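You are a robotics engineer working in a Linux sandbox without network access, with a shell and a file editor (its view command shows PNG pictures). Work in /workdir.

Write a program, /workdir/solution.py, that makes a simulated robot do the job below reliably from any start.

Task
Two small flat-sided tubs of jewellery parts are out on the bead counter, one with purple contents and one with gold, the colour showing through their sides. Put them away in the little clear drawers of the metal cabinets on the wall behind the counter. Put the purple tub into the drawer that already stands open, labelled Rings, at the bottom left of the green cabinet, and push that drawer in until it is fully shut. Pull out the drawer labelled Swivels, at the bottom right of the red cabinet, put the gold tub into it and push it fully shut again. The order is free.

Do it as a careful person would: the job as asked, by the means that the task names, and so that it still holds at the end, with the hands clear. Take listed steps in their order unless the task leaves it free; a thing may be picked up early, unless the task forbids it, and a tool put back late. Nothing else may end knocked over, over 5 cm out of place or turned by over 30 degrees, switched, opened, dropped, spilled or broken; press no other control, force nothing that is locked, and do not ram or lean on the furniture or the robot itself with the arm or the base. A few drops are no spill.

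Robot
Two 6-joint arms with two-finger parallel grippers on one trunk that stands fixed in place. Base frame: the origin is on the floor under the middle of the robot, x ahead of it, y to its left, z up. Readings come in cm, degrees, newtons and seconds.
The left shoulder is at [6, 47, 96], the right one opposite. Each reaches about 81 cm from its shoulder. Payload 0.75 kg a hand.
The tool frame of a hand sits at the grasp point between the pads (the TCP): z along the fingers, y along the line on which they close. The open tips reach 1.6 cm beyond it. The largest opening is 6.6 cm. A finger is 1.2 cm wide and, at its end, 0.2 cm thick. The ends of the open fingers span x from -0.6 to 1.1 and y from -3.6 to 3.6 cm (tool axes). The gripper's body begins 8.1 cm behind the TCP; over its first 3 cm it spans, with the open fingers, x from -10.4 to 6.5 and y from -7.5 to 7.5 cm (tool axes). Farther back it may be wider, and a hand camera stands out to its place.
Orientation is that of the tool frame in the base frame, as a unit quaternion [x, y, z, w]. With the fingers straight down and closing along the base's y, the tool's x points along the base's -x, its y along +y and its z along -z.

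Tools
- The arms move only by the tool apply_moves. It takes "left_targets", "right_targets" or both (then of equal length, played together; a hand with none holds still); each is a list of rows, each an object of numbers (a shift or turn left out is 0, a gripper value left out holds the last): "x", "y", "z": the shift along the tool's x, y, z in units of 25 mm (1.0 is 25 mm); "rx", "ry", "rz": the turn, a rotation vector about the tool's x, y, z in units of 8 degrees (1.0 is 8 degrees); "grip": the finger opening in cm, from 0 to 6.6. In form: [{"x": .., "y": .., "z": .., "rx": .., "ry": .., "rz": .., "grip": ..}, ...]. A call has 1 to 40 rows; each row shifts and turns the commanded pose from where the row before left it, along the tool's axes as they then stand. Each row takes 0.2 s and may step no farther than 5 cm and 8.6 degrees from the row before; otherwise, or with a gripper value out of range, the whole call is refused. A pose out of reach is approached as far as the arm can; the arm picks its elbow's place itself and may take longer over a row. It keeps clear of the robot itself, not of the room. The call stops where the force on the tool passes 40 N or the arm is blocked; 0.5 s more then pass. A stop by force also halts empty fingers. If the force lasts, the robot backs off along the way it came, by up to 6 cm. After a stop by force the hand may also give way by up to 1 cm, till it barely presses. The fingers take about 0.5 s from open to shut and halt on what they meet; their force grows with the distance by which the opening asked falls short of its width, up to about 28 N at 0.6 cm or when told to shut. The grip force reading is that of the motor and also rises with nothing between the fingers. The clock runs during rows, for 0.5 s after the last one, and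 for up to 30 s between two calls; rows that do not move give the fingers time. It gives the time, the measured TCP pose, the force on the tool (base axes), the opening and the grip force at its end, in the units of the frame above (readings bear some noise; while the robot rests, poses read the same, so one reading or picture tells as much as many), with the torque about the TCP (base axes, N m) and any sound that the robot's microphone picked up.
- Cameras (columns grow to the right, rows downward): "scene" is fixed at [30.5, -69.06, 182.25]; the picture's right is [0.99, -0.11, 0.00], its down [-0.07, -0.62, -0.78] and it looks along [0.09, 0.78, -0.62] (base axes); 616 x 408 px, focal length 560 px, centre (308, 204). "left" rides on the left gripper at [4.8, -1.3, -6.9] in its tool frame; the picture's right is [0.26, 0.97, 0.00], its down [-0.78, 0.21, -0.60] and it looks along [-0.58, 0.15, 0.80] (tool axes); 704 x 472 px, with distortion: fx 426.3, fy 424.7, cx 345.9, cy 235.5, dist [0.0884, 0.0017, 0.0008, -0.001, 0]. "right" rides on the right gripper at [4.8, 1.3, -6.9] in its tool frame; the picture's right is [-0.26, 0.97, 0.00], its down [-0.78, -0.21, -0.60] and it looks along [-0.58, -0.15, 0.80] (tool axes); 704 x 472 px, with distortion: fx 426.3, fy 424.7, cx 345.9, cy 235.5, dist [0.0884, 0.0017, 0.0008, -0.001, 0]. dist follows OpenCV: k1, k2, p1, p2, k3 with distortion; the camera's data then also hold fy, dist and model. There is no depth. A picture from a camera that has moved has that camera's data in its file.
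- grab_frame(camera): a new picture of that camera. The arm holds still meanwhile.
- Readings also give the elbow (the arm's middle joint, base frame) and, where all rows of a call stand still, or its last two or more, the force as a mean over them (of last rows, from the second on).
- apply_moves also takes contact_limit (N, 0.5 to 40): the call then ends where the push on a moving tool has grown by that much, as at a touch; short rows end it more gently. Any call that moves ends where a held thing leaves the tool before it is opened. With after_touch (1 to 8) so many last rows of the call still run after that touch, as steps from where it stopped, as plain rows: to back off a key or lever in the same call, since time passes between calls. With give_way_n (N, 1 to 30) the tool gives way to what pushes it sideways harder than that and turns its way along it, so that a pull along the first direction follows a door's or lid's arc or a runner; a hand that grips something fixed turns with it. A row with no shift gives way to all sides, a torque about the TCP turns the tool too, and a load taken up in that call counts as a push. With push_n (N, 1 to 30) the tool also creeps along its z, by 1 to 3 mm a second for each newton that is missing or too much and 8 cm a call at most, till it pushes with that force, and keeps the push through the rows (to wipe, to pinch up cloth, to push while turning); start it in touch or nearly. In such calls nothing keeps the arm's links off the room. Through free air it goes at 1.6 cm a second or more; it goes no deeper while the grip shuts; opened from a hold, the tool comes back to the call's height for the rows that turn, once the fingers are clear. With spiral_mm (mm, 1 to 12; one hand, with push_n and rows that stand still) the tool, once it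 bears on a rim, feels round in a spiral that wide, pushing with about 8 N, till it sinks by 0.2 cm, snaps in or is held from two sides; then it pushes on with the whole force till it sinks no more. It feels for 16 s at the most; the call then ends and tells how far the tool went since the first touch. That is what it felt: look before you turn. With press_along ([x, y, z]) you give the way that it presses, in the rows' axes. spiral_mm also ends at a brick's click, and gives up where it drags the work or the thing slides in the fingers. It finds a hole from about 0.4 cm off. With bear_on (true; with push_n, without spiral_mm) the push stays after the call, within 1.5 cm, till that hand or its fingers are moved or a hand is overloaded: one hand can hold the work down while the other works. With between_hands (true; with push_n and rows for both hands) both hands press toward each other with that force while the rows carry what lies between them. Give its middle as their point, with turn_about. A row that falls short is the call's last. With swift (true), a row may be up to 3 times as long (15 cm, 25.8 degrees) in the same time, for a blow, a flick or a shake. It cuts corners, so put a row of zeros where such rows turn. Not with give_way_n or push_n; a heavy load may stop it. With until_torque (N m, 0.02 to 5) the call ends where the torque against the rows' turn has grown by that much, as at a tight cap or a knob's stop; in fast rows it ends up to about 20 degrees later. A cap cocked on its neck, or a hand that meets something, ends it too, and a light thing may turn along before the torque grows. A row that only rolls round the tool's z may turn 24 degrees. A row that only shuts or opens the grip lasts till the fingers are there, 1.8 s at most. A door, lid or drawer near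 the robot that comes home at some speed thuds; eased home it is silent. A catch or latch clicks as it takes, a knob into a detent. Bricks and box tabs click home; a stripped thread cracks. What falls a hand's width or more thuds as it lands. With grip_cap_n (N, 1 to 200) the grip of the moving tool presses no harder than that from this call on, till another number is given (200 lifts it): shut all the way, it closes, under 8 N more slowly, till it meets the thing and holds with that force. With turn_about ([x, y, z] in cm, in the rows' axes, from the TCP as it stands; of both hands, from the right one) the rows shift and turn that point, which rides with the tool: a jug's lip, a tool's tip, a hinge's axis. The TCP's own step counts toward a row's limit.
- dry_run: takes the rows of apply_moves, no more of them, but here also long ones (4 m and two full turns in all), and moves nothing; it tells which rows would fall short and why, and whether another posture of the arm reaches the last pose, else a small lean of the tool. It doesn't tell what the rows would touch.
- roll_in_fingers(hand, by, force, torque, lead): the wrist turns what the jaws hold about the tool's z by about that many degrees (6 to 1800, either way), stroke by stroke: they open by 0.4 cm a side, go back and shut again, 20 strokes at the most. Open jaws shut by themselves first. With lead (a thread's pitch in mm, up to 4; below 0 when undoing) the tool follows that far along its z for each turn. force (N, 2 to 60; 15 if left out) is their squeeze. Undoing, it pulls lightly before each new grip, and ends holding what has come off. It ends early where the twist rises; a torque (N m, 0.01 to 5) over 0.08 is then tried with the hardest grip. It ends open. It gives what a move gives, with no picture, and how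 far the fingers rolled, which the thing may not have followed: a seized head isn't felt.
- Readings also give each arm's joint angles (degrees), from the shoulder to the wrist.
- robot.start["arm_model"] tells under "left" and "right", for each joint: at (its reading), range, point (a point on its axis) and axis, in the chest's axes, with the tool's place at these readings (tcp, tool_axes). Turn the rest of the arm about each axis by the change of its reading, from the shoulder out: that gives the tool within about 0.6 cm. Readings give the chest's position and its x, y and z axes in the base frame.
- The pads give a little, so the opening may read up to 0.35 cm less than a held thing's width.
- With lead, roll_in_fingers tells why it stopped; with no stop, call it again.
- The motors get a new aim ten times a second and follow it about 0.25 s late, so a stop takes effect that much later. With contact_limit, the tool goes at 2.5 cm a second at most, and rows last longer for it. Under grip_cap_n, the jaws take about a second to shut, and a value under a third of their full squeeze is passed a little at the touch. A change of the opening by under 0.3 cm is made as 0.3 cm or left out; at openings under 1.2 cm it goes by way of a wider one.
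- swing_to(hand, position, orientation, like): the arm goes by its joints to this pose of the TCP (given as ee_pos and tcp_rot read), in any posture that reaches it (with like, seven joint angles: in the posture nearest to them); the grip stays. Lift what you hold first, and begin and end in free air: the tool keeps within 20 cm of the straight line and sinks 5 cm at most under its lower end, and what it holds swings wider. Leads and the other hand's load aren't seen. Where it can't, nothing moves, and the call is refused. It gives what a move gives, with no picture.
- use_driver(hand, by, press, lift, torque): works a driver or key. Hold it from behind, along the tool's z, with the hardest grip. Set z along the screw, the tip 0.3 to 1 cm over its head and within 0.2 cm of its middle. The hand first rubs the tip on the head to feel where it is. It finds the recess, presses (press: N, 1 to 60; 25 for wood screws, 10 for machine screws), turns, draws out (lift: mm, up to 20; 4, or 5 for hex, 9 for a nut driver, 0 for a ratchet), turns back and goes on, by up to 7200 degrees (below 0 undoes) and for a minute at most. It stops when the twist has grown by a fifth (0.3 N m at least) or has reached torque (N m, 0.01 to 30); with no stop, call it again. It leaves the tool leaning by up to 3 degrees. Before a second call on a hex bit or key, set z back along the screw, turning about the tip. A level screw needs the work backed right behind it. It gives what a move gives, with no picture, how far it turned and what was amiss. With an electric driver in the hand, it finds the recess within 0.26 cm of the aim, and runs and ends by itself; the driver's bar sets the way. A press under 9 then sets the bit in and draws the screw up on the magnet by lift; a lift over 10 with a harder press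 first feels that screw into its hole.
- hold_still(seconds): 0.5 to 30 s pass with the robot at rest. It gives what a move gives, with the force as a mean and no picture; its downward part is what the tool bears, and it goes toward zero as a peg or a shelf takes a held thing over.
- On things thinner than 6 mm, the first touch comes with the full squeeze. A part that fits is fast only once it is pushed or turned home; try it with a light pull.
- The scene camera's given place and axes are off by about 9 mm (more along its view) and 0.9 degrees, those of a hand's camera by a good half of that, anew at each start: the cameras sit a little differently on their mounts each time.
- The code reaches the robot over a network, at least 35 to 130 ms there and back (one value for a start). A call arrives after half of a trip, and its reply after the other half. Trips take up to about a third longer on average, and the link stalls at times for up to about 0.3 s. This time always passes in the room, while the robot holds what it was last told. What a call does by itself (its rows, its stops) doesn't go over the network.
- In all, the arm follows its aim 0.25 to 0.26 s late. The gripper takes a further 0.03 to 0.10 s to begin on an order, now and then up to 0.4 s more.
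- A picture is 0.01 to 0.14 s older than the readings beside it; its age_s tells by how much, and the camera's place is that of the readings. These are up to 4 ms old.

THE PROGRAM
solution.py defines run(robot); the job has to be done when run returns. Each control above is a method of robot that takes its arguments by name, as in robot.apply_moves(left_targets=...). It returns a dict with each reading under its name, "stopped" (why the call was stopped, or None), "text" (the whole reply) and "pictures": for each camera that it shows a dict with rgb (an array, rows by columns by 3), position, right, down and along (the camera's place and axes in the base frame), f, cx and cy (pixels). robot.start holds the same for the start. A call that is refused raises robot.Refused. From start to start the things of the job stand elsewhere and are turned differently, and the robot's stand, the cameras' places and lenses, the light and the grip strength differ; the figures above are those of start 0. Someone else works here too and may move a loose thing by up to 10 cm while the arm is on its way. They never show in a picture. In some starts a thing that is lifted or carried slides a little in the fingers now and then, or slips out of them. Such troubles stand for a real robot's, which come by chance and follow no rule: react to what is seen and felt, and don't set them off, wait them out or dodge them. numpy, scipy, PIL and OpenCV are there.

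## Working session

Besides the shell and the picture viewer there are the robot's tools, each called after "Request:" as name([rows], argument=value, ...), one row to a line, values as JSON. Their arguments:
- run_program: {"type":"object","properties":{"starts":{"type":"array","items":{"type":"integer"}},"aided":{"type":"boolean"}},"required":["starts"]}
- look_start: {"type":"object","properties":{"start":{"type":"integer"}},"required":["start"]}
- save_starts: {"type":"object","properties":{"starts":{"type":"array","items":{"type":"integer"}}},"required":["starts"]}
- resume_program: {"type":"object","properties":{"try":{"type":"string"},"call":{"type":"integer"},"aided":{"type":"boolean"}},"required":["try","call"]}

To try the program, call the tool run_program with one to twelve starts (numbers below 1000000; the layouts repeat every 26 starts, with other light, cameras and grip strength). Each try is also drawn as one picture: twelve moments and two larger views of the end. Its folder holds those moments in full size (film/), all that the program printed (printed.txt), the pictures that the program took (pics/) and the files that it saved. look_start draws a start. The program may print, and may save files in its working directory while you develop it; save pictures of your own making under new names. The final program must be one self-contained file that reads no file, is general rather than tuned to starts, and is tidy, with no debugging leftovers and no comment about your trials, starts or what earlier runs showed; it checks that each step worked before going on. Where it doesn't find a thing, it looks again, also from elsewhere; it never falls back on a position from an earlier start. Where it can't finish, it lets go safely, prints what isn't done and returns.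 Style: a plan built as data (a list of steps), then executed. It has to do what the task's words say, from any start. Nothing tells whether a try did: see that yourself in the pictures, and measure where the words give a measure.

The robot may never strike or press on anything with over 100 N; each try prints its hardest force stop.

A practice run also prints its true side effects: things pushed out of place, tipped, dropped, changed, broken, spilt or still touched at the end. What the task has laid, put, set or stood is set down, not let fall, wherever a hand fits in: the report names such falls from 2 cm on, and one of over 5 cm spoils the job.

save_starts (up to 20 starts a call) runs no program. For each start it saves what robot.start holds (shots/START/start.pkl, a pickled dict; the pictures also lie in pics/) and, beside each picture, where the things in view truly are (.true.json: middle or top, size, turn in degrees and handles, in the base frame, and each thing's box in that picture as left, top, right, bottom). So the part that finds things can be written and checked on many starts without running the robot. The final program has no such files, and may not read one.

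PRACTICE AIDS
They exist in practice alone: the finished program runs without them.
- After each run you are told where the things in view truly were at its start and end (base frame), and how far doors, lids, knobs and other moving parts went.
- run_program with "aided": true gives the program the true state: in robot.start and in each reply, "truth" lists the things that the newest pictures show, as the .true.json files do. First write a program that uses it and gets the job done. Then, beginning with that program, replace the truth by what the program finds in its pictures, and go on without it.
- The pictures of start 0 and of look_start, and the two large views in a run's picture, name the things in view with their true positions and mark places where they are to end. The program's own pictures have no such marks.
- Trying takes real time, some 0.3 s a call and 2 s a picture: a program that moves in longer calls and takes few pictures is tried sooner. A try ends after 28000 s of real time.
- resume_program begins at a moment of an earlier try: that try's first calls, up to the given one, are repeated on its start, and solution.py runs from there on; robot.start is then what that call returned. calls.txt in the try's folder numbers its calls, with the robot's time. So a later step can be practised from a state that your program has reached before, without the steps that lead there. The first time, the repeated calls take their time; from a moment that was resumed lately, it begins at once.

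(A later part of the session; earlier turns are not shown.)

```bash
cd /workdir; cat src/e_job.py
```

```text
# ---------------------------------------------------------------- the steps

class Job:
    """The steps of the plan. Each checks its own outcome and raises Trouble if it is wrong."""

    def __init__(self, robot):
        self.robot, self.room = robot, Room()
        self.arms = [Arm(robot, side) for side in ("left", "right")]
        self.working = self.scene_camera = None
        self.lifted, self.stowed = set(), set()

    # ---- looking

    def scene(self):
        """A new picture of the scene camera, without the hands and forearms."""
        view = View(self.robot.grab_frame(camera="scene")["pictures"]["scene"])
        if self.scene_camera is not None:
            view.camera = self.scene_camera
        for arm in self.arms:
            for centre, radius in zip(*arm.balls(arm.read())):
                view.hide(centre + 0.8 * radius * CUBE, view.camera)
        return view

    def survey(self):
        """Fix the room frame by the cabinets, as the scene camera or else a hand sees them."""
        scene = self.scene()
        self.scene_camera = scene.room_camera(self.room.outs, aim=0.6)
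        if self.scene_camera is not None:
            shift = offset(scene.camera, self.scene_camera)[:3] * (0.5, 1, 0)
        else:
            shift = self.survey_by_hand()
            self.scene_camera = shifted(scene.camera, shift)
        for arm in self.arms:
            arm.error[6:] = shift

    def survey_by_hand(self):
        """The shift into the room frame, from the first lookout that shows the open drawer."""
        for y, arm in itertools.product((25, 12, 38, 31, 18), self.arms):
            side, start = np.sign(arm.shoulder[1]), arm.read()
            lookout = arm.joints_for(pointing(-side * 15, 70, at=(44, side * y, 124)))
            arm.follow(joint_path(start, lookout))
            view = arm.view()
            camera = view.room_camera(self.room.outs, aim=2.0)
            arm.follow(joint_path(lookout, start))
            if camera is not None:
                return offset(view.camera, camera)[:3] * Y
        raise Trouble("the cabinets are not in view")

    def measure(self, arm, view, drawer):
        """Locate a hand by the cabinets and measure a drawer. Tells whether the picture served."""
        outs = self.room.outs
        out = arm.locate(view, outs, drawer)
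        if out is not None and drawer and arm.held is None:
            rough = view.drawer_out(drawer)
            if rough is None:
                return False
            if abs(rough - out) > 0.3:
                out = arm.locate(view, {**outs, drawer: rough}, drawer)
        if out is not None and drawer:
            outs[drawer] = float(np.clip(out, 0, TRAVEL))
        return out is not None

    def look(self, arm, drawer=None):
        """Take a picture and measure it; if it does not serve, look again from farther back."""
        for _ in range(3):
            view = arm.view()
            if self.measure(arm, view, drawer):
                return view
            arm.line(arm.above(shifted(arm.tool(), -2.5 * X), 2))
        raise Trouble(f"the {arm.side} camera does not make out the cabinets")

    def face(self, arm, drawer):
        """Bring a hand to where it overlooks a drawer, or as near as it reaches, and look."""
        self.make_room(arm)
        toward = np.sign(arm.shoulder[1] + arm.error[7] - DRAWER_Y[drawer])
        for aside in range(0, 60, 4):
            at = (50, DRAWER_Y[drawer] + toward * aside, 113)
            for heading in (0, 8, 16):
                goal = pointing(-toward * heading, 66, at=at)
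                if arm.reaches(goal, slack=5):
                    self.travel(arm, goal)
                    return self.look(arm, drawer if aside < 10 else None)
        raise Trouble(f"the {arm.side} arm cannot face the cabinets")

    def views_over(self, x, y, ahead, tilt, height):
        """A hand's picture of a place on the counter, and the scene's, if the hand gets there."""
        arm = self.nearest(y)
        self.ready(arm)
        heading = np.degrees(np.arctan2(y - arm.shoulder[1] - arm.error[7], x)) / 2
        at = np.array([x, y, 100]) + turn("z", heading) @ (ahead * X)
        goal = arm.above(pointing(heading, tilt, at=at), height)
        if arm.reaches(goal) and self.room.clearance(*arm.balls(arm.joints_for(goal))) > 1:
            self.travel(arm, goal)
            yield arm.view()
            yield self.scene()

    def views_of_counter(self):
        """Pictures from the scene camera, from all over the counter, and of each tub's sides."""
        yield self.scene()
        for x, y in itertools.product((37, 48), (7, -7, 21)):
            yield from self.views_over(x, y, ahead=0, tilt=38, height=14)
        for (ahead, tilt), tub in itertools.product(((-8, 60), (8, 14)), self.room.tubs):
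            yield from self.views_over(*tub[:2, 3], ahead, tilt, height=4)

    def find(self, colour):
        """The pose of the tub of this colour on the counter.

        If all the views leave a doubt, only what has been seen from close by is taken for a tub.
        """
        room, told, confirmed = self.room, [], []
        for count, view in enumerate(self.views_of_counter()):
            seen = room.take_in(view, afresh=count == 0)
            told = [(tub, view.colour(tub)) for tub in seen] + told
            confirmed += seen if view.is_close() else []
            found = self.single_out(colour, told)
            if found is not None:
                return found
        room.tubs = [tub for tub in room.tubs if any(apart(tub, old) < 4 for old in confirmed)]
        found = self.single_out(colour, told)
        if found is None:
            raise Trouble(f"the {colour} tub cannot be made out on the counter")
        return found

    def single_out(self, colour, told):
        """The known tub of this colour, as last told or by ruling out the other; else None."""
        tubs = self.room.tubs
        colours = [next((hue for old, hue in told if hue and apart(old, tub) < 4), None)
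                   for tub in tubs]
        all_seen = len(tubs) + len(self.stowed) == 2
        wanted = None if all_seen and colour not in colours else colour
        return tubs[colours.index(wanted)] if colours.count(wanted) == 1 else None

    # ---- moving about

    def nearest(self, y):
        return min(self.arms, key=lambda arm: abs(arm.shoulder[1] + arm.error[7] - y))

    def other(self, arm):
        return self.arms[arm is self.arms[0]]

    def travel(self, arm, goal):
        travel(arm, arm.joints_for(goal), self.room, self.other(arm))

    def park(self, arm):
        """Fold an arm back over its own side, unless it is there."""
        joints = arm.read()
        if abs(joints[0]) > 12 or arm.tool()[0, 3] > 36:
            travel(arm, np.r_[0, -22, 85, 0, 100, joints[5]], self.room, self.other(arm))

    def make_room(self, arm):
        self.park(self.other(arm))
        self.working = arm

    def ready(self, arm):
        """Clear the way for an arm, and locate its hand if that has not been done."""
        self.make_room(arm)
        if not arm.located:
            self.face(arm, "Rings")

    def rest(self):
        for arm in self.arms:
            self.park(arm)

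    # ---- tubs

    def choose(self, tub, drawer):
        """The best grasp of a tub, and where to set it down if it cannot go straight to the drawer.

        A tipped tub is righted by quarter turns: first onto its end, and then onto its bottom.
        One that no hand can grasp where it lies is hooked and drawn nearer.
        """
        arms, room, rest = self.arms, self.room, rest_of(tub)
        placing = {(arm, style): best_placing(arm, hold(style), drawer, room.outs[drawer])[1]
                   for arm in arms for style in STOWING_STYLES}

        def stowing(tub):
            return [grasp._replace(cost=grasp.cost + placing[grasp.arm, grasp.style])
                    for grasp in grasps(arms, tub, room, STOWING_STYLES)]

        def turning(tub):
            return grasps(arms, tub, room, TURNING_STYLES)

        def from_lid_side(tub):
            return [grasp for grasp in turning(tub) if grasp.held[2, 2] < -0.6]

        def least(options):
            return lambda spot: min((grasp.cost for grasp in options(spot)), default=np.inf)

        movable = grasps(arms, tub, room, MOVING_STYLES)
        if rest == "upright":
            direct, cost = stowing(tub), least(stowing)(tub)
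            choice = None
            if cost > min(placing.values()) + 1.0:
                choice = best_move(movable, tub, room, "upright", least(stowing), cost - 0.8)
            if choice is None and cost < np.inf:
                choice = min(direct, key=lambda grasp: grasp.cost), None
        elif rest == "on end":
            choice = (best_move(from_lid_side(tub), tub, room, "upright", least(stowing))
                      or best_move(movable, tub, room, rest, least(from_lid_side)))
        else:
            choice = (best_move(turning(tub), tub, room, "on end", least(from_lid_side))
                      or best_move(movable, tub, room, rest, least(turning)))
        choice = choice or best_hook(arms, tub, room)
        if choice is None:
            raise Trouble("the tub is out of reach")
        return choice

    def pick(self, colour, drawer, tub):
        """Take a tub off the counter. Gives the arm, and where to set the tub down, if need be."""
        for _ in range(10):
            grasp, spot = self.choose(tub, drawer)
            arm, hover = grasp.arm, grasp.arm.above(grasp.tool, 12)
            self.ready(arm)
            miss = offset(arm.tool(), hover)
            away = np.linalg.norm(miss[:3]) > 3 or np.linalg.norm(miss[3:]) > 25
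            if away or arm.opening() < WIDE - 0.2:
                arm.grip(WIDE)
                self.travel(arm, hover)
                seen = self.room.take_in(arm.view())
                near = [new for new in seen if apart(new, tub) < 3.5]
                tub = near[0] if near else self.find(colour)
            elif grasp.held is None:
                self.draw_nearer(arm, grasp.tool, spot)
                tub = self.find(colour)
            elif self.take(grasp, colour):
                return arm, spot
            else:
                tub = self.find(colour)
        raise Trouble(f"the {colour} tub could not be taken")

    def draw_nearer(self, arm, behind, end):
        """Lower the half-closed fingers behind a tub and draw it along the counter."""
        arm.grip(3)
        arm.settle(shifted(behind, 3.5 * Z), within=(0.4, 0.4, 0.5))
        arm.line(shifted(behind, 0.6 * Z), step=0.8)
        arm.settle(behind, within=(0.5, 0.5, 0.25))
        arm.line(end, step=0.8, touching=True)
        arm.line(shifted(end, 4 * Z), step=1.0)
        arm.grip(WIDE)
        arm.line(arm.above(end, 12))

    def take(self, grasp, colour):
        """Come down on a tub, watching it, and lift it. Tells whether it was still there."""
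        arm, tool = grasp.arm, grasp.tool
        for _ in range(4):
            arm.settle(shifted(tool, 3.5 * Z), within=(0.2, 0.2, 0.5))
            tub = arm.view().tub_near(tool @ grasp.held)
            if tub is None:
                arm.line(arm.above(tool, 12))
                return False
            change = offset(tool @ grasp.held, tub)
            tool = tub @ np.linalg.inv(grasp.held)
            if np.abs(change[:3]).max() < 0.5 and abs(change[5]) < 4:
                break
        arm.line(shifted(tool, 0.6 * Z), step=0.8)
        arm.settle(tool, within=(0.2, 0.2, 0.2))
        arm.grip(0)
        self.lifted.add(colour)
        if not arm.grips(grasp.held):
            raise Trouble(f"the fingers closed to {arm.opening():.1f} cm, not on the {colour} tub")
        arm.held = np.linalg.inv(arm.tool()) @ tub
        arm.grasp = grasp._replace(tool=arm.tool(), held=arm.held)
        self.room.forget(tub)
        arm.line(shifted(tool, 4 * Z), step=1.0)
        inward = drawn_in(arm, shifted(tool, 4 * Z), self.room)
        if inward is not None:
            arm.line(inward, step=1.5)
            tool = shifted(inward, -4 * Z)
        arm.line(arm.above(tool, 12))
        if rest_of(tub) == "upright":
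            view = arm.view()
            self.check_hold(arm, view)
            if view.colour(arm.tool() @ arm.held) not in (colour, None):
                raise Trouble(f"the tub in the hand is not the {colour} one")
        return True

    def check_hold(self, arm, view):
        """Measure how the tub lies in the fingers now."""
        held = arm.held_tub(view, arm.held) if arm.grips(arm.held) else None
        if held is None:
            raise Trouble("the tub is not in the fingers as it should be")
        arm.held = held

    def set_down(self, arm, spot):
        """Set the held tub on the counter at this pose, and let go.

        A tub that has swung down in the fingers is stood on its low end and laid over about it.
        """
        held = arm.grasp.held
        tool = spot @ np.linalg.inv(held)
        self.travel(arm, arm.above(tool, 12))
        swing = 0
        if rest_of(spot) == "upright":
            now = arm.held_tub(arm.view(), arm.held)
            swing = 80 if now is None else np.linalg.norm(offset(held, now)[3:])
            tool = spot @ np.linalg.inv(now) if swing < 10 else tool
        if swing < 10:
            arm.line(shifted(tool, 4 * Z))
            arm.line(shifted(tool, 1.0 * Z), step=1.0)
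            arm.line(shifted(tool, -0.5 * Z), step=0.4, touching=True)
        else:
            lever = (spot[:3, 3] - placed(tool, GRIP_POINT)) * (1, 1, 0)
            length = np.linalg.norm(lever) + TUB_LENGTH / 2
            for angle in np.radians(np.linspace(min(3 * swing, 80), 0, 7)):
                arc = length * (np.sin(angle) * Z + (1 - np.cos(angle)) * unit(lever))
                arm.line(shifted(tool, arc + 0.4 * Z), step=0.8, touching=True)
        self.let_go(arm, WIDE)
        arm.line(shifted(tool, 4 * Z), step=1.0)
        arm.line(arm.above(tool, 12))

    def let_go(self, arm, opening):
        arm.grip(opening)
        arm.held = None

    def stow(self, colour, drawer):
        """Put a tub into a drawer, after making sure that it stands fully open."""
        if colour in self.lifted:
            arm = self.nearest(DRAWER_Y[drawer])
            self.lay_over(arm, drawer)
            if self.lies_in(arm, drawer):
                return self.stowed.add(colour)
        tub = self.find(colour)
        self.pull(drawer)
        for _ in range(6):
            arm, tub = self.pick(colour, drawer, tub)
            if tub is None:
                break
            self.set_down(arm, tub)
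        else:
            raise Trouble(f"no arm can take the {colour} tub to its drawer")
        self.face(arm, drawer)
        for height in (6.5, 3.0):
            tool = self.placing(arm, drawer)
            arm.settle(over_drawer(arm, tool, height), within=(0.3, 0.15, 0.6))
            view = arm.view()
            self.check_hold(arm, view)
            arm.locate(view, self.room.outs, drawer, 0.1)
        tool = self.placing(arm, drawer)
        arm.settle(over_drawer(arm, tool, 1.2), within=(0.3, 0.12, 0.5))
        arm.line(shifted(tool, -0.2 * Z), step=0.4, touching=True)
        self.let_go(arm, RELEASE)
        arm.line(shifted(tool, 3 * Z - 1.5 * X), step=0.8)
        arm.grip(WIDE)
        if not self.lies_in(arm, drawer):
            raise Trouble(f"the {colour} tub is not seen lying in the {drawer} drawer")
        self.stowed.add(colour)

    def placing(self, arm, drawer):
        """The tool pose at which to let go of the held tub in a drawer."""
        tool, _ = best_placing(arm, arm.held, drawer, self.room.outs[drawer])
        if tool is None:
            raise Trouble("the tub lies badly in the fingers")
        return tool

    def lies_in(self, arm, drawer):
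        """Whether a tub lies flat in an open drawer, as seen from either of two places."""
        def shows(view):
            middle = (FRONT_X - self.room.outs[drawer] + 6, DRAWER_Y[drawer], FLOOR_Z + TUB_HEIGHT)
            tub, fit = view.fit_lid(pose(middle), spread(1.2, 0.4, 0.25, 2, 2, 5), view.camera)
            return fit.count > 50 and fit.share > 0.72 and slant(tub) < 10

        if shows(self.face(arm, drawer)):
            return True
        arm.line(arm.above(arm.tool(), 3))
        return shows(self.look(arm, drawer))

    def lay_over(self, arm, drawer):
        """If a tub stands on end in an open drawer, tip it toward the cabinet, onto its bottom."""
        view, front = self.face(arm, drawer), FRONT_X - self.room.outs[drawer]
        guesses = [resting("on end", front + depth, DRAWER_Y[drawer], 180, on=FLOOR_Z)
                   for depth in (1.8, 3.2, 4.6, 6)]
        tub, score = max((view.fit_tipped(guess, spread(0.6, 0.6, 0.15, 1, 1, 8))
                          for guess in guesses), key=lambda result: result[1])
        if score > 0.45:
            lid, aside = tub[0, 3], (tub[1, 3] - DRAWER_Y[drawer]) * Y
            tips = (FINGER[0, 1], 0, TIP_Z)
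            at = runway(arm, drawer, tips, RIM_Z + 0.3, (lid - 1.5, lid + 3.5), skew_cost=0.02)
            arm.grip(0)
            arm.line(shifted(at(lid - 3), aside + 4 * Z))
            arm.settle(shifted(at(lid - 1.5), aside + 0.4 * Z), within=(0.3, 0.4, 0.3))
            arm.settle(shifted(at(lid - 0.7), aside), within=(0.3, 0.4, 0.15))
            for ahead, rise in ((2, 0.9), (3.5, 1.0), (0, 5)):
                arm.line(shifted(at(lid + ahead), aside + rise * Z), step=0.5, touching=True)
            arm.grip(WIDE)

    # ---- drawers

    def pull(self, drawer):
        """Pinch a drawer's handle by its ends and draw the drawer out, unless it is out."""
        arm = self.nearest(DRAWER_Y[drawer])
        self.face(arm, drawer)
        bar, end = HANDLE_X - self.room.outs[drawer], HANDLE_X - TRAVEL + 0.2
        if bar - end > 0.6:
            pads = (0.4, 0, TIP_Z - 0.8)
            at = runway(arm, drawer, pads, HANDLE_Z, (bar, end - 2.5), skew_cost=0.03)
            arm.grip(4.8)
            arm.line(shifted(at(bar - 5), 4 * Z))
            self.look(arm, drawer)
            arm.settle(at(bar - 2.2), within=(0.4, 0.15, 0.2))
            arm.locate(arm.view(), self.room.outs)
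            arm.settle(at(bar - 0.6), within=(0.3, 0.2, 0.2))
            arm.settle(at(bar), within=(0.15, 0.25, 0.25))
            arm.grip(0, grip_cap_n=15)
            if abs(arm.opening() - 2 * HANDLE_HALF[1]) > 0.6:
                raise Trouble(f"the fingers closed to {arm.opening():.1f} cm, not on the handle")
            self.room.outs[drawer] = HANDLE_X - end
            arm.line(at(end + 1.5), step=0.8)
            arm.line(at(end), step=0.4, touching=True)
            arm.grip(4.8, grip_cap_n=200)
            arm.line(at(end - 2.5), step=1.0)
            arm.line(shifted(at(end - 2.5), 8 * Z))
            self.face(arm, drawer)
        if self.room.outs[drawer] < TRAVEL - 0.9:
            raise Trouble(f"the {drawer} drawer is only {self.room.outs[drawer]:.1f} cm out")

    def shut(self, drawer):
        """Push a drawer home with the closed fingertips on its label."""
        arm = self.nearest(DRAWER_Y[drawer])
        self.face(arm, drawer)
        front = FRONT_X - self.room.outs[drawer]
        tips = (FINGER[0, 2], 0, TIP_Z)
        at = runway(arm, drawer, tips, LABEL_Z + 0.4, (front - 2, FRONT_X + 0.6), skew_cost=0.005)
        arm.line(shifted(at(front - 2), 4 * Z))
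        for beyond, allowed in ((0.2, 0.05), (0.45, 0.1), (0.7, 0.15)):
            arm.grip(0)
            arm.settle(at(FRONT_X - self.room.outs[drawer] - 1.5), within=(0.5, 0.4, 0.4))
            arm.line(at(FRONT_X - 1.2), step=0.6)
            arm.line(at(FRONT_X + beyond), step=0.12, touching=True)
            self.room.outs[drawer] = 0.0
            arm.line(shifted(at(FRONT_X - 4.5), 2 * Z), step=1.2)
            arm.grip(WIDE)
            self.look(arm, drawer)
            if self.room.outs[drawer] < allowed:
                return arm.line(shifted(at(FRONT_X - 10), 7 * Z))
        raise Trouble(f"the {drawer} drawer still stands {self.room.outs[drawer]:.1f} cm out")

    def recover(self):
        """After a trouble, put a held tub back where it was and take the working hand back."""
        arm = self.working
        if arm is None:
            return
        if arm.held is not None and arm.grips(arm.held):
            arm.line(arm.above(arm.tool(), max(1.0, RIM_Z + 8 - arm.tool()[2, 3])))
            self.set_down(arm, arm.grasp.tool @ arm.grasp.held)
            return
        in_drawer = arm.tool()[0, 3] > FRONT_X - TRAVEL - 3
        arm.held = None
        arm.grip(RELEASE if in_drawer else WIDE, grip_cap_n=200)
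        if in_drawer:
            arm.line(shifted(arm.tool(), 2.5 * Z - 2.5 * X), step=1.0)
        arm.line(arm.above(arm.tool(), 5), step=1.0)
        arm.grip(WIDE)


TRIES = 6
PLAN = [
    ("find the cabinets", Job.survey),
    ("put the purple tub into the Rings drawer", Job.stow, "purple", "Rings"),
    ("shut the Rings drawer", Job.shut, "Rings"),
    ("pull out the Swivels drawer", Job.pull, "Swivels"),
    ("put the gold tub into the Swivels drawer", Job.stow, "gold", "Swivels"),
    ("shut the Swivels drawer", Job.shut, "Swivels"),
    ("take the hands clear", Job.rest),
]


def carry_out(job, words, step, *arguments):
    """Run one step of the plan, trying again after a trouble. Tells whether it is done."""
    for _ in range(TRIES):
        try:
            step(job, *arguments)
            return True
        except Exception as trouble:
            print(f"Trying to {words}: {trouble}.")
        for _ in range(2):
            try:
                job.recover()
                break
            except Exception as trouble:
                print(f"Letting go and backing off: {trouble}.")
    return False


def run(robot):
    job = Job(robot)
    for index, entry in enumerate(PLAN):
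        if not carry_out(job, *entry):
            clear = entry is not PLAN[-1] and carry_out(job, *PLAN[-1])
            left = PLAN[index:-1] if clear else PLAN[index:]
            print("Not done:", "; ".join(words for words, *_ in left) + ".")
            return
    print("Both tubs are put away and both drawers are shut.")
```

```bash
cd /workdir; cat src/d_room.py
```

```text
# ---------------------------------------------------------------- the room, and ways through it

class Room:
    """What is known of the drawers and the counter."""

    CELL = 0.5
    PLACES = np.stack(np.meshgrid(np.arange(10, 66, CELL), np.arange(-45, 55, CELL), COUNTER_Z,
                                  indexing="ij"), axis=-1)[:, :, 0]
    LOW_THINGS_Z = COUNTER_Z + 7
    # Boxes (low corner, high corner, rounding of the upright edges) for the counter, the cabinets,
    # the kettle and the things at the counter's left end.
    BOXES = [((COUNTER_X - 10, -150, 0), (90, 150, COUNTER_Z), 0),
             ((63.9, -150, FRAME_Z), (90, 150, 170), 0),
             ((32.5, -48, 0), (49.5, -21.8, 110.5), 8.5),
             ((24, 45, 0), (66, 150, 100), 0)]

    def __init__(self):
        self.outs = {"Rings": TRAVEL, "Swivels": 0.0}
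        self.tubs = []
        self.bare = np.zeros(self.PLACES.shape[:2], bool)
        self.spare = np.zeros(self.bare.shape)

    def take_in(self, view, afresh=False):
        """Note the tubs and the bare wood that a picture shows, and give those tubs."""
        seen = [tub for tub in view.tubs() if not self.screened(view.camera[:3, 3], tub)]
        kept = [] if afresh else self.tubs
        self.tubs = seen + [old for old in kept if all(apart(old, new) > 4 for new in seen)]
        beyond_edge = self.PLACES[..., 0] < COUNTER_X + 1.5
        self.bare = view.bare(self.PLACES, seen) | beyond_edge | (self.bare & (not afresh))
        cluttered = cv2.morphologyEx(np.uint8(~self.bare), cv2.MORPH_OPEN, np.ones((3, 3)))
        self.spare = self.CELL * cv2.distanceTransform(1 - cluttered, cv2.DIST_L2, 5)
        return seen

    def screened(self, eye, tub):
        """Whether a drawer, whose pale walls can pass for a lid, is in the line of sight."""
        return any(behind(eye, tub[None, :3, 3], *drawer_box(name, out, margin=1.0)).any()
                   for name, out in self.outs.items())

    def forget(self, tub):
        self.tubs = [other for other in self.tubs if apart(other, tub) > 3]

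    def clearance(self, centres, radii):
        """The least gap between these balls and the furniture."""
        boxes = list(self.BOXES)
        for name, out in self.outs.items():
            low, high = drawer_box(name, out)
            handle = (low[0] - 1.9, low[1] + 2, 99.5), (low[0], high[1] - 2, 101)
            boxes += [(low, high, 0), (*handle, 0)]
        low, high, rounding = (np.array(part, float)[:, None] for part in zip(*boxes))
        inset = rounding[..., None] * (X + Y)
        away = centres - np.clip(centres, low + inset, high - inset)
        aside = np.maximum(np.linalg.norm(away[..., :2], axis=2) - rounding, 0)
        return (np.hypot(aside, away[..., 2]) - radii).min()

    def clutter_gap(self, centres, radii):
        """The least gap between these balls and whatever low thing hides the wood."""
        cells = ((centres[:, :2] - self.PLACES[0, 0, :2]) / self.CELL).round().astype(int)
        i, j = np.clip(cells, 0, np.array(self.spare.shape) - 1).T
        over = np.maximum(centres[:, 2] - self.LOW_THINGS_Z, 0)
        return (np.hypot(self.spare[i, j], over) - radii).min()

    def tub_gap(self, centres, radii, but):
        """The least gap between these balls and the tubs, leaving out the one at that pose."""
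        gaps = [np.inf]
        for tub in self.tubs:
            if apart(tub, but) > 3:
                local = placed(np.linalg.inv(tub), centres)
                nearest = np.clip(local, TUB_CORNERS[0], TUB_CORNERS[-1])
                gaps.append((np.linalg.norm(local - nearest, axis=1) - radii).min())
        return min(gaps)

    def free_spots(self, tub, rest):
        """Poses on the counter where this tub could be set down in this rest."""
        for x, y in itertools.product((30, 35, 40), range(-12, 25, 4)):
            centre, radius = np.array([(x, y, COUNTER_Z)]), np.array([5.0])
            if min(self.clutter_gap(centre, radius), self.tub_gap(centre, radius, but=tub)) > 0:
                for heading in range(0, 180 if rest == "upright" else 360, 30):
                    yield resting(rest, x, y, heading)


def joint_path(*stops):
    return np.concatenate([np.linspace(start, end, int(np.abs(end - start).max() / 5) + 2)[1:]
                           for start, end in zip(stops, stops[1:])])


def travel(arm, goal, room, other):
    """Take an arm to these joint readings by the shortest way found that keeps clear."""
    start = arm.read()
    other_centres, other_radii = other.balls(other.read())

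    def clearance(joints):
        centres, radii = arm.balls(joints)
        between = (np.linalg.norm(centres[:, None] - other_centres, axis=2)
                   - radii[:, None] - other_radii)
        over_low_things = (centres[:, 2] - radii).min() - room.LOW_THINGS_Z + 1.5
        return min(room.clearance(centres, radii), between.min() - 2, over_low_things)

    def detour(share, spin, back, up):
        via = start + (goal - start) * np.r_[np.full(5, share), spin]
        return start, arm.joints_for(shifted(arm.tool(via), up * Z - back * X)), goal

    def length(stops):
        return np.linalg.norm(np.diff(stops, axis=0) * (2, 2, 2, 1, 1, 0.5), axis=1).sum()

    margin = min(3.0, clearance(start), clearance(goal)) - 0.5
    slack = min(0, arm.slack(start), arm.slack(goal)) - 0.1
    shapes = itertools.product((0.2, 0.5, 0.8), (0, 0.5, 1), (0, 6, 12), (0, 5, 10, 16))
    for stops in [(start, goal)] + sorted(itertools.starmap(detour, shapes), key=length):
        path = joint_path(*stops)
        if all(arm.slack(joints) > slack and clearance(joints) > margin for joints in path):
            return arm.follow(path)
    raise Trouble(f"the {arm.side} arm finds no clear way")


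# ---------------------------------------------------------------- choosing poses

GRIP_POINT = np.array([0.45, 0, TIP_Z])
RELEASE = TUB_WIDTH + 0.5
FINGER_LINES = np.concatenate([
    np.linspace(*finger_corners(RELEASE, side, FINGER[:2]).reshape(2, 4, 3), 25).reshape(-1, 3)
    for side in (-1, 1)])
Grasp = namedtuple("Grasp", "cost arm tool held style")
# A style of grasp: the fingers' tilt, and where they grip, from the near (-1) to the far end (1).
STOWING_STYLES = [(tilt, 1.0) for tilt in range(0, 31, 5)]
MOVING_STYLES = list(itertools.product((0, 10, 20, 30, 38, 46), (0.0, -0.7, 1.0)))
TURNING_STYLES = [(tilt, -0.8) for tilt in (32, 38, 44, 50)]
# The point under the fingers that draws a far tub nearer by its top edge, and how far it draws.
HOOK_POINT, STROKE = np.array([-0.8, 0, -0.6]), 9.0


def hold(style, up=Z, heading=0):
    """The pose in the tool frame of a tub that is taken in this style with that axis of it up."""
    tilt, where = style
    across = Z if up[1] else Y
    along = np.cross(across, up)
    top = pose(TUB_MIDDLE + up * TUB_SIZE / 2, np.array([along, across, up]).T @ turn("z", heading))
    grip = where * (np.abs(along) @ TUB_SIZE / 2 - 1.0) * X - 1.0 * Z
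    return np.linalg.inv(top @ with_point_at(pointing(0, tilt), GRIP_POINT, grip))


def slants(arm, y, tilts):
    """Orientations for work at a drawer, turned and leant to gain reach, and how skew each is."""
    way = np.sign(y - arm.shoulder[1] - arm.error[7])
    return [(pointing(way * heading, tilt, way * lean), heading + lean)
            for tilt, heading, lean in itertools.product(tilts, range(0, 19, 3), (0, 4, 8, 12))]


def lowest_in_drawer(turned, held, drawer, out):
    """The tool pose that holds a tub as low in the drawer as it goes, and the cost of that.

    The cost is how far the tub's middle still sinks, more if its low end is off the floor.
    """
    corners = placed(turned @ held, TUB_CORNERS)
    fingers = placed(turned, FINGER_LINES)
    inside, width = FRONT_X - out + 0.2, np.ptp(corners[:, 1])
    tub_slant, play = slant(turned @ held), INNER_HALF - 0.4 - width / 2
    if play < 0 or tub_slant > 52:
        return None, np.inf
    # The lowest parts of the fingers are centred too, as far as the tub stays clear of the walls.
    sunk = np.vstack([corners, fingers[fingers[:, 2] < fingers[:, 2].min() + 0.3]])[:, 1]
    middle = corners[:, 1].mean()
    middle = np.clip((sunk.min() + sunk.max()) / 2, middle - play, middle + play)
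    shift = np.array([inside + 0.8 - corners[:, 0].min(), -middle, FLOOR_Z - corners[:, 2].min()])
    fingers += shift
    over_wall = fingers[np.abs(fingers[:, 1]) > INNER_HALF + 0.15, 2].min() - RIM_Z + 0.4
    over_front = fingers[fingers[:, 0] < inside, 2].min(initial=np.inf) - FRONT_Z - FRONT_HALF[1]
    gap = max(0.0, -over_wall, -over_front)
    sink = gap + np.ptp(corners[:, 2]) / 2 - TUB_HEIGHT / 2
    tight = 0.3 * (width - TUB_WIDTH)
    steep = 0.03 * max(0, tub_slant - 44)
    return shifted(turned, shift + gap * Z + DRAWER_Y[drawer] * Y), sink + gap + tight + steep


def over_drawer(arm, tool, height):
    """A placing pose raised by this much, and tilted further if it would be out of reach."""
    for extra in np.linspace(0, 3 * height, 10):
        higher = nudged(tool, (-0.06 * extra, 0, height, 0, -extra, 0))
        if arm.strain(higher) < max(0.2, arm.strain(tool) + 0.05):
            break
    return higher


def best_placing(arm, held, drawer, out):
    """The best tool pose for letting go of this tub in the drawer, and its cost."""
    options = [lowest_in_drawer(turned, held, drawer, out)
               for turned, _ in slants(arm, DRAWER_Y[drawer], range(47, 78, 3))]
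    options = [(tool, cost + 1.5 * arm.strain(tool))
               for tool, cost in options if cost < 7 and arm.reaches(tool)]
    return min(options, key=lambda option: option[1], default=(None, np.inf))


def runway(arm, drawer, point, z, xs, skew_cost):
    """Gives pose(x), with this point of the tool at (x, z) before a drawer, in reach at all xs."""
    options = []
    for turned, skew in slants(arm, DRAWER_Y[drawer], range(50, 69, 3)):
        ends = [with_point_at(turned, point, (x, DRAWER_Y[drawer], z)) for x in xs]
        if arm.reaches(*ends):
            cost = max(map(arm.strain, ends)) + skew_cost * skew + 0.004 * abs(slant(turned) - 121)
            options.append((cost, turned))
    if not options:
        raise Trouble(f"the {drawer} drawer is out of reach")
    turned = min(options, key=lambda option: option[0])[1]
    return lambda x: with_point_at(turned, point, (x, DRAWER_Y[drawer], z))


def effort(arm, tool, room, tub):
    """The cost of this pose of the hand round a tub; it grows near limits and other things."""
    if tool[2, 2] > -0.45:
        return np.inf
    hover = arm.above(tool, 12)
    if not arm.reaches(tool, shifted(tool, 4 * Z), hover, slack=1.5):
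        return np.inf
    joints = arm.joints_for(tool)
    centres, radii = arm.balls(joints)
    way_up = centres[2:] + np.linspace(0 * Z, (hover - tool)[:3, 3], 4)[:, None]
    clearance = room.clearance(np.vstack(way_up), np.tile(radii[2:], 4))
    if clearance < 0:
        return np.inf
    return (4.0 * max(0, 0.8 - clearance) + 0.4 * max(0, 1.0 - room.clutter_gap(centres, radii))
            + 2.0 * max(0, 0.2 - room.tub_gap(centres, radii, but=tub))
            + 0.02 * max(0, 12 - arm.slack(joints)) + max(0, 3 - arm.slack(joints))
            + 0.4 * arm.strain(tool) + 0.001 * np.abs(joints - arm.read()).max())


def drawn_in(arm, tool, room):
    """Where a hand with a tub moves to, level and over bare wood, to leave the counter's edge."""
    tub = tool @ arm.held

    def free(at):
        centres, radii = arm.balls(arm.joints_for(at))
        return arm.reaches(tool, at, slack=1.5) and 0.8 < min(
            room.clearance(centres, radii), room.clutter_gap(centres, radii),
            room.tub_gap(centres, radii, but=tub))

    def cost(shift):
        low = shifted(tool, shift)
        from_edge = (arm.above(low, 8) @ arm.held)[0, 3] - COUNTER_X
        return max(0, 13 - from_edge) + 0.2 * np.linalg.norm(shift) + 2 * arm.strain(low)

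    shifts = [ahead * X + aside * Y for ahead in (0, 3, 6, 9) for aside in range(-9, 10, 3)]
    for shift in itertools.takewhile(np.any, sorted(shifts, key=cost)):
        way = [shifted(tool, share * shift) for share in np.linspace(0.15, 1, 7)]
        if all(map(free, way + [arm.above(way[-1], height) for height in (4, 8)])):
            return way[-1]
    return None


def grasps(arms, tub, room, styles):
    """The ways in which the arms can take a tub, the easiest first."""
    found = []
    for arm, heading, style in itertools.product(arms, (0, 180), styles):
        held = hold(style, upmost(tub), heading)
        tool = tub @ np.linalg.inv(held)
        found.append(Grasp(effort(arm, tool, room, tub), arm, tool, held, style))
    return sorted((grasp for grasp in found if grasp.cost < np.inf), key=lambda grasp: grasp.cost)


def best_move(firsts, tub, room, rest, onward, limit=np.inf):
    """The grasp and the spot with which a tub is best set down in this rest, or None.

    onward(spot) is the cost of going on from there; all told, it has to stay under the limit.
    """
    best, spots = None, [(onward(spot), spot) for spot in room.free_spots(tub, rest)]
    for further, spot in sorted(spots, key=lambda pair: pair[0]):
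        for first, heading in itertools.product(firsts, (0, 180)):
            if further + first.cost < limit:
                down = spot @ pose(np.zeros(3), turn("z", heading))
                tool = down @ np.linalg.inv(first.held)
                cost = further + first.cost + effort(first.arm, tool, room, tub)
                if cost < limit:
                    best, limit = (first, down), cost
    return best


def best_hook(arms, tub, room):
    """The best way to hook behind a tub, as a grasp that holds nothing, and where that ends."""
    corners = placed(tub, TUB_CORNERS)
    middle, best, limit = corners.mean(axis=0), None, np.inf
    for arm, tilt, skew in itertools.product(arms, (30, 38, 46), range(-30, 31, 10)):
        x, y, _ = middle - arm.shoulder - arm.error[6:]
        heading = np.degrees(np.arctan2(y, x)) + skew
        ahead = turn("z", heading) @ X
        edge = middle + (np.ptp(corners @ ahead) / 2 + 0.5) * ahead + np.ptp(corners @ Z) / 2 * Z
        tool = with_point_at(pointing(heading, tilt), HOOK_POINT, edge)
        way = np.linspace(0 * ahead, -STROKE * ahead, 4)
        if (middle + way[-1])[0] > COUNTER_X + 6:
            cost = 0.01 * abs(skew) + sum(effort(arm, shifted(tool, at), room, tub) for at in way)
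            if cost < limit:
                best, limit = (Grasp(cost, arm, tool, None, None), shifted(tool, way[-1])), cost
    return best
```

```bash
cd /workdir; cat src/c_arm.py
```

```text
# ---------------------------------------------------------------- arms

# Balls (x, y, z, radius) that cover the open hand, in the tool frame.
HAND_BALLS = np.array([
    (0.45, -3.3, 0.8, 0.9), (0.45, 3.3, 0.8, 0.9), (0.3, -4.1, -1.5, 1.5), (0.3, 4.1, -1.5, 1.5),
    (0.1, -4.8, -4.5, 2.5), (0.1, 4.8, -4.5, 2.5), (0, -5, -10, 3), (0, 5, -10, 3), (0, 0, -11, 4),
    (4.3, 0, -8.5, 2.5), (-7.3, 0, -11.5, 3.5), (-3.5, 0, -12, 3.5), (0, 0, -16, 4.2),
    (0, 0, -20, 4.5)])


def rows_between(start, end):
    """The rows of apply_moves that take the commanded pose from start to end."""
    change = offset(start, end)
    count = int(max(np.linalg.norm(change[:3]) / 4.8, np.linalg.norm(change[3:]) / 8.4)) + 1
    rows = []
    for k in range(count):
        axes = nudged(start, change * k / count)[:3, :3]
        values = np.r_[change[:3] @ axes / 2.5, change[3:] @ axes / 8] / count
        rows.append(dict(zip(("x", "y", "z", "rx", "ry", "rz"), values.tolist())))
    return rows


class Arm:
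    """An arm with its hand and camera. Poses are true ones in the room frame unless said."""

    UPPER, FORE, HAND, CRANK = 30.585, 30.0, 19.98, 11.23

    def __init__(self, robot, side):
        model = robot.start["arm_model"][side]
        self.robot, self.side, self.reply = robot, side, robot.start
        self.shoulder = np.add(model["point"][1], robot.start["chest position"])
        self.sign = np.sign(model["axis"][0][2])
        self.limits = np.delete(np.array(model["range"]), 2, axis=0)
        self.limits[2, 0], self.limits[4, 0] = 26, 12
        # How far the true joints lie from their readings, then the shift into the room frame.
        self.error = np.zeros(9)
        self.doubt = spread(1.5, 1, 1, 4, 2.5, 1.5, 0.7, 1, 0.4)
        self.looked_from = self.read()
        # Friction: how far each joint's aim has to lead it, going down (row 0) and up (row 1).
        self.lead = np.array([(-0.2, -1.4, -0.7, -0.4, -0.3, -0.3), (0.2, 0.4, 0.5, 0.4, 0.3, 0.3)])
        self.aim, self.way = self.read(), np.full(6, -1)
        self.mount = np.linalg.inv(self.reading()) @ camera_pose(robot.start["pictures"][side])
        self.mount_known = self.located = False
        # The pose of a held tub in the tool frame, and the grasp by which it was taken.
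        self.held = self.grasp = None

    def chain(self, joints):
        """The elbow's place and the tool's pose in the base frame."""
        swing = turn("z", self.sign * joints[0])
        elbow = self.shoulder + self.UPPER * (swing @ turn("y", joints[1] + self.CRANK))[:, 2]
        fore = swing @ turn("y", joints[1] + joints[2])
        tool = (fore @ turn("z", self.sign * joints[3]) @ turn("y", joints[4])
                @ turn("z", self.sign * joints[5]))
        return elbow, pose(elbow + self.FORE * fore[:, 2] + self.HAND * tool[:, 2], tool)

    def solve(self, tool):
        """Joint angles for a pose in the base frame; the arm is stretched if that is too far."""
        wrist = tool[:3, 3] - self.HAND * tool[:3, 2] - self.shoulder
        cosine = (wrist @ wrist - self.UPPER ** 2 - self.FORE ** 2) / (2 * self.UPPER * self.FORE)
        bend = np.arccos(np.clip(cosine, -1, 1))
        lift = (np.arctan2(np.hypot(*wrist[:2]), wrist[2])
                - np.arctan2(self.FORE * np.sin(bend), self.UPPER + self.FORE * np.cos(bend)))
        swing, lift, bend = np.degrees([np.arctan2(wrist[1], wrist[0]), lift, bend])
        rest = (turn("z", swing) @ turn("y", lift + bend)).T @ tool[:3, :3]
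        roll, pitch, spin = np.degrees([np.arctan2(rest[1, 2], rest[0, 2]),
                                        np.arccos(np.clip(rest[2, 2], -1, 1)),
                                        np.arctan2(rest[2, 1], -rest[2, 0])])
        return np.array([self.sign * swing, lift - self.CRANK, bend + self.CRANK,
                         self.sign * roll, pitch, self.sign * spin])

    def reading(self):
        rotation = Rotation.from_quat(self.reply[self.side + "_tcp_rot"]).as_matrix()
        return pose(self.reply[self.side + "_ee_pos"], rotation)

    def read(self):
        return self.solve(self.reading())

    def opening(self):
        return self.reply[self.side + "_opening"]

    def grips(self, held):
        """Whether the fingers stand as they do on a tub that has this pose in the tool frame."""
        return abs(self.opening() - TUB_SIZE[np.abs(held[1, :3]).argmax()]) < 0.5

    def tool(self, joints=None, error=None):
        """Where the tool truly is when the joints read so, by default as they do now."""
        joints = self.read() if joints is None else joints
        error = self.error if error is None else error
        return shifted(self.chain(joints + error[:6])[1], error[6:])

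    def joints_for(self, tool):
        return self.solve(shifted(tool, -self.error[6:])) - self.error[:6]

    def slack(self, joints):
        """How many degrees the joint nearest to a limit has left."""
        return np.minimum(joints - self.limits[:, 0], self.limits[:, 1] - joints).min()

    def reaches(self, *tools, slack=3.0):
        joints = np.array([self.joints_for(tool) for tool in tools])
        return self.slack(joints) > slack and np.ptp(joints, axis=0).max() < 90

    def strain(self, tool):
        """From 0 with a well bent elbow to 1 with the arm at full stretch."""
        return np.clip(1 - (self.joints_for(tool)[2] - self.limits[2, 0]) / 25, 0, 1) ** 2

    def above(self, tool, height):
        """The pose this much higher, drawn toward the shoulder if it would be out of reach."""
        inward = unit((self.shoulder + self.error[6:] - tool[:3, 3]) * (1, 1, 0))
        for back in np.linspace(0, 0.8 * height, 9):
            higher = shifted(tool, height * Z + back * inward)
            if self.joints_for(higher)[2] > self.limits[2, 0] + 2:
                break
        return higher

    def balls(self, joints):
        """Centres and radii of balls that cover the hand, what it holds and the forearm."""
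        elbow = self.chain(joints + self.error[:6])[0] + self.error[6:]
        tool = self.tool(joints)
        balls = HAND_BALLS
        if self.held is not None:
            balls = np.vstack([balls, np.r_[placed(self.held, TUB_CORNERS).mean(axis=0), 4.0]])
        fore = np.linspace(tool[:3, 3] - self.HAND * tool[:3, 2], elbow, 6)[1:]
        return np.vstack([placed(tool, balls[:, :3]), fore]), np.r_[balls[:, 3], np.full(5, 4.0)]

    def send(self, rows, **options):
        """Play rows, and tell whether they ran to their end."""
        for first in range(0, len(rows), 40):
            targets = {self.side + "_targets": rows[first:first + 40]}
            self.reply = self.robot.apply_moves(**targets, **options)
            if self.reply["stopped"]:
                self.aim, self.way = self.read(), np.full(6, -1)
                return False
        return True

    def follow(self, path, touching=False, resumes=2):
        """Go through these joint readings, leading each joint by its friction.

        A joint that goes on as it last went keeps its present lead; one that turns back gets the
        lead that it last needed that way. A move that may end in a touch teaches nothing.
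        """
        rows, start = [], self.read()
        last, lead = start, self.aim - start
        for joints in path:
            moves = np.abs(joints - last) > 0.08
            way = np.where(moves, joints > last, self.way)
            lead = np.where(way == self.way, lead, self.lead[way, range(6)])
            aim = np.where(moves, joints + lead, self.aim)
            rows += rows_between(self.chain(self.aim)[1], self.chain(aim)[1])
            self.aim, self.way, last = aim, way, np.where(moves, joints, last)
        if not self.send(rows):
            return self.resume(path, touching, resumes)
        gone = (self.read() - start) * (2 * self.way - 1)
        if touching:
            self.way = np.full(6, -1)
        for k in np.flatnonzero((self.way >= 0) & (gone > 1.0)):
            self.lead[self.way[k], k] = np.clip(self.aim[k] - self.read()[k], -2.5, 2.5)

    def resume(self, path, touching, resumes):
        """Deal with a stop. A stretched arm's own friction can read as a force that stops it."""
        why = self.reply["stopped"]
        if self.held is not None and not self.grips(self.held):
            raise Trouble("the tub slipped out of the fingers")
        if "force" in why and touching:
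            return
        if "force" not in why or not resumes or self.read()[2] > self.limits[2, 0] + 35:
            raise Trouble(f"the {self.side} arm {why}")
        nearest = np.linalg.norm(np.array(path) - self.read(), axis=1).argmin()
        self.follow(path[nearest:], touching, resumes - 1)

    def line(self, goal, step=2.0, touching=False):
        """Move the tool straight to the goal, by about step cm a row."""
        start = self.tool()
        change = offset(start, goal)
        count = int(max(np.linalg.norm(change[:3]), np.linalg.norm(change[3:]) / 3) / step) + 1
        path = [self.joints_for(nudged(start, change * (k + 1) / count)) for k in range(count)]
        if min(map(self.slack, path)) < -10:
            raise Trouble(f"the {self.side} arm does not reach there")
        self.follow(path, touching)

    def settle(self, goal, within=(0.15, 0.12, 0.3)):
        """Move to the goal in free air and take out what friction leaves over."""
        for _ in range(5):
            miss = offset(self.tool(), goal)
            if (np.abs(miss[:3]) < within).all() and np.abs(miss[3:]).max() < 1.2:
                return
            self.line(goal, step=1.2)

    def grip(self, opening, **options):
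        self.send([{"grip": float(opening)}], **options)

    def view(self):
        """A new picture of the hand's camera, without the fingers and what they hold."""
        view = View(self.robot.grab_frame(camera=self.side)["pictures"][self.side])
        if not self.mount_known:
            fit = view.fit(finger_edges(self.opening()), lambda change: nudged(self.mount, change),
                           spread(0.7, 0.5, 0.7, 0.4, 0.4, 0.4), contrast=0.15, tries=3000)
            if fit.share > 0.88:
                self.mount, self.mount_known = nudged(self.mount, fit.change), True
        for side, k in itertools.product((-1, 1), range(len(FINGER) - 1)):
            view.hide(finger_corners(self.opening(), side, FINGER[k:k + 2]), self.mount)
        view.camera = self.tool() @ self.mount
        return view

    def locate(self, view, outs, drawer=None, unsure=0.3):
        """Correct the arm's error by the cabinets in view, and measure how far a drawer is out.

        Gives the drawer's opening, or None if the picture does not fit.
        """
        if self.held is not None:
            view.hide(placed(self.held, TUB_CORNERS), self.mount)
        joints, tool = self.read(), self.tool()
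        wander = min(1.0, 0.15 + np.abs(joints - self.looked_from).max() / 50)
        doubt = self.doubt + wander ** 2 * spread(0.3, 0.3, 0.3, 1.5, 0.7, 0.7, 0.25, 0.25, 0.25)
        probes = [self.tool(error=self.error + step) for step in 0.01 * np.eye(9)]
        slope = 100 * np.array([offset(tool, probe) for probe in probes]).T
        prior = np.eye(7) * unsure ** 2
        prior[:6, :6] = slope @ doubt @ slope.T
        fit = view.fit(cabinet_edges(view.camera[:3, 3], outs, drawer),
                       lambda change: nudged(tool, change) @ self.mount, prior, tries=2500)
        if not self.mount_known or fit.count < 50 or fit.share < 0.45:
            return None
        gain = doubt @ slope.T @ np.linalg.inv(prior[:6, :6])
        self.error = self.error + gain @ fit.change[:6]
        self.doubt = doubt - gain @ (prior - fit.covariance)[:6, :6] @ gain.T
        self.error[6:] += offset(self.tool(), nudged(tool, fit.change))[:3]
        self.looked_from, self.located = joints, True
        view.camera = self.tool() @ self.mount
        return outs.get(drawer, 0.0) + fit.change[6]

    def held_tub(self, view, guess):
        """The pose in the tool frame of a tub between the fingers, or None."""
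        results = []
        for prior in (spread(0.5, 0.12, 0.5, 1.5, 8, 1.5), spread(1.0, 0.2, 1.0, 3, 20, 4)):
            results.append(view.fit_lid(guess, prior, self.mount, HELD_EDGES, contrast=0.04))
            if results[0][1].share > 0.85:
                break
        tub, fit = max(results, key=lambda result: result[1].count * result[1].share)
        return tub if fit.count > 25 and fit.share > 0.7 else None
```

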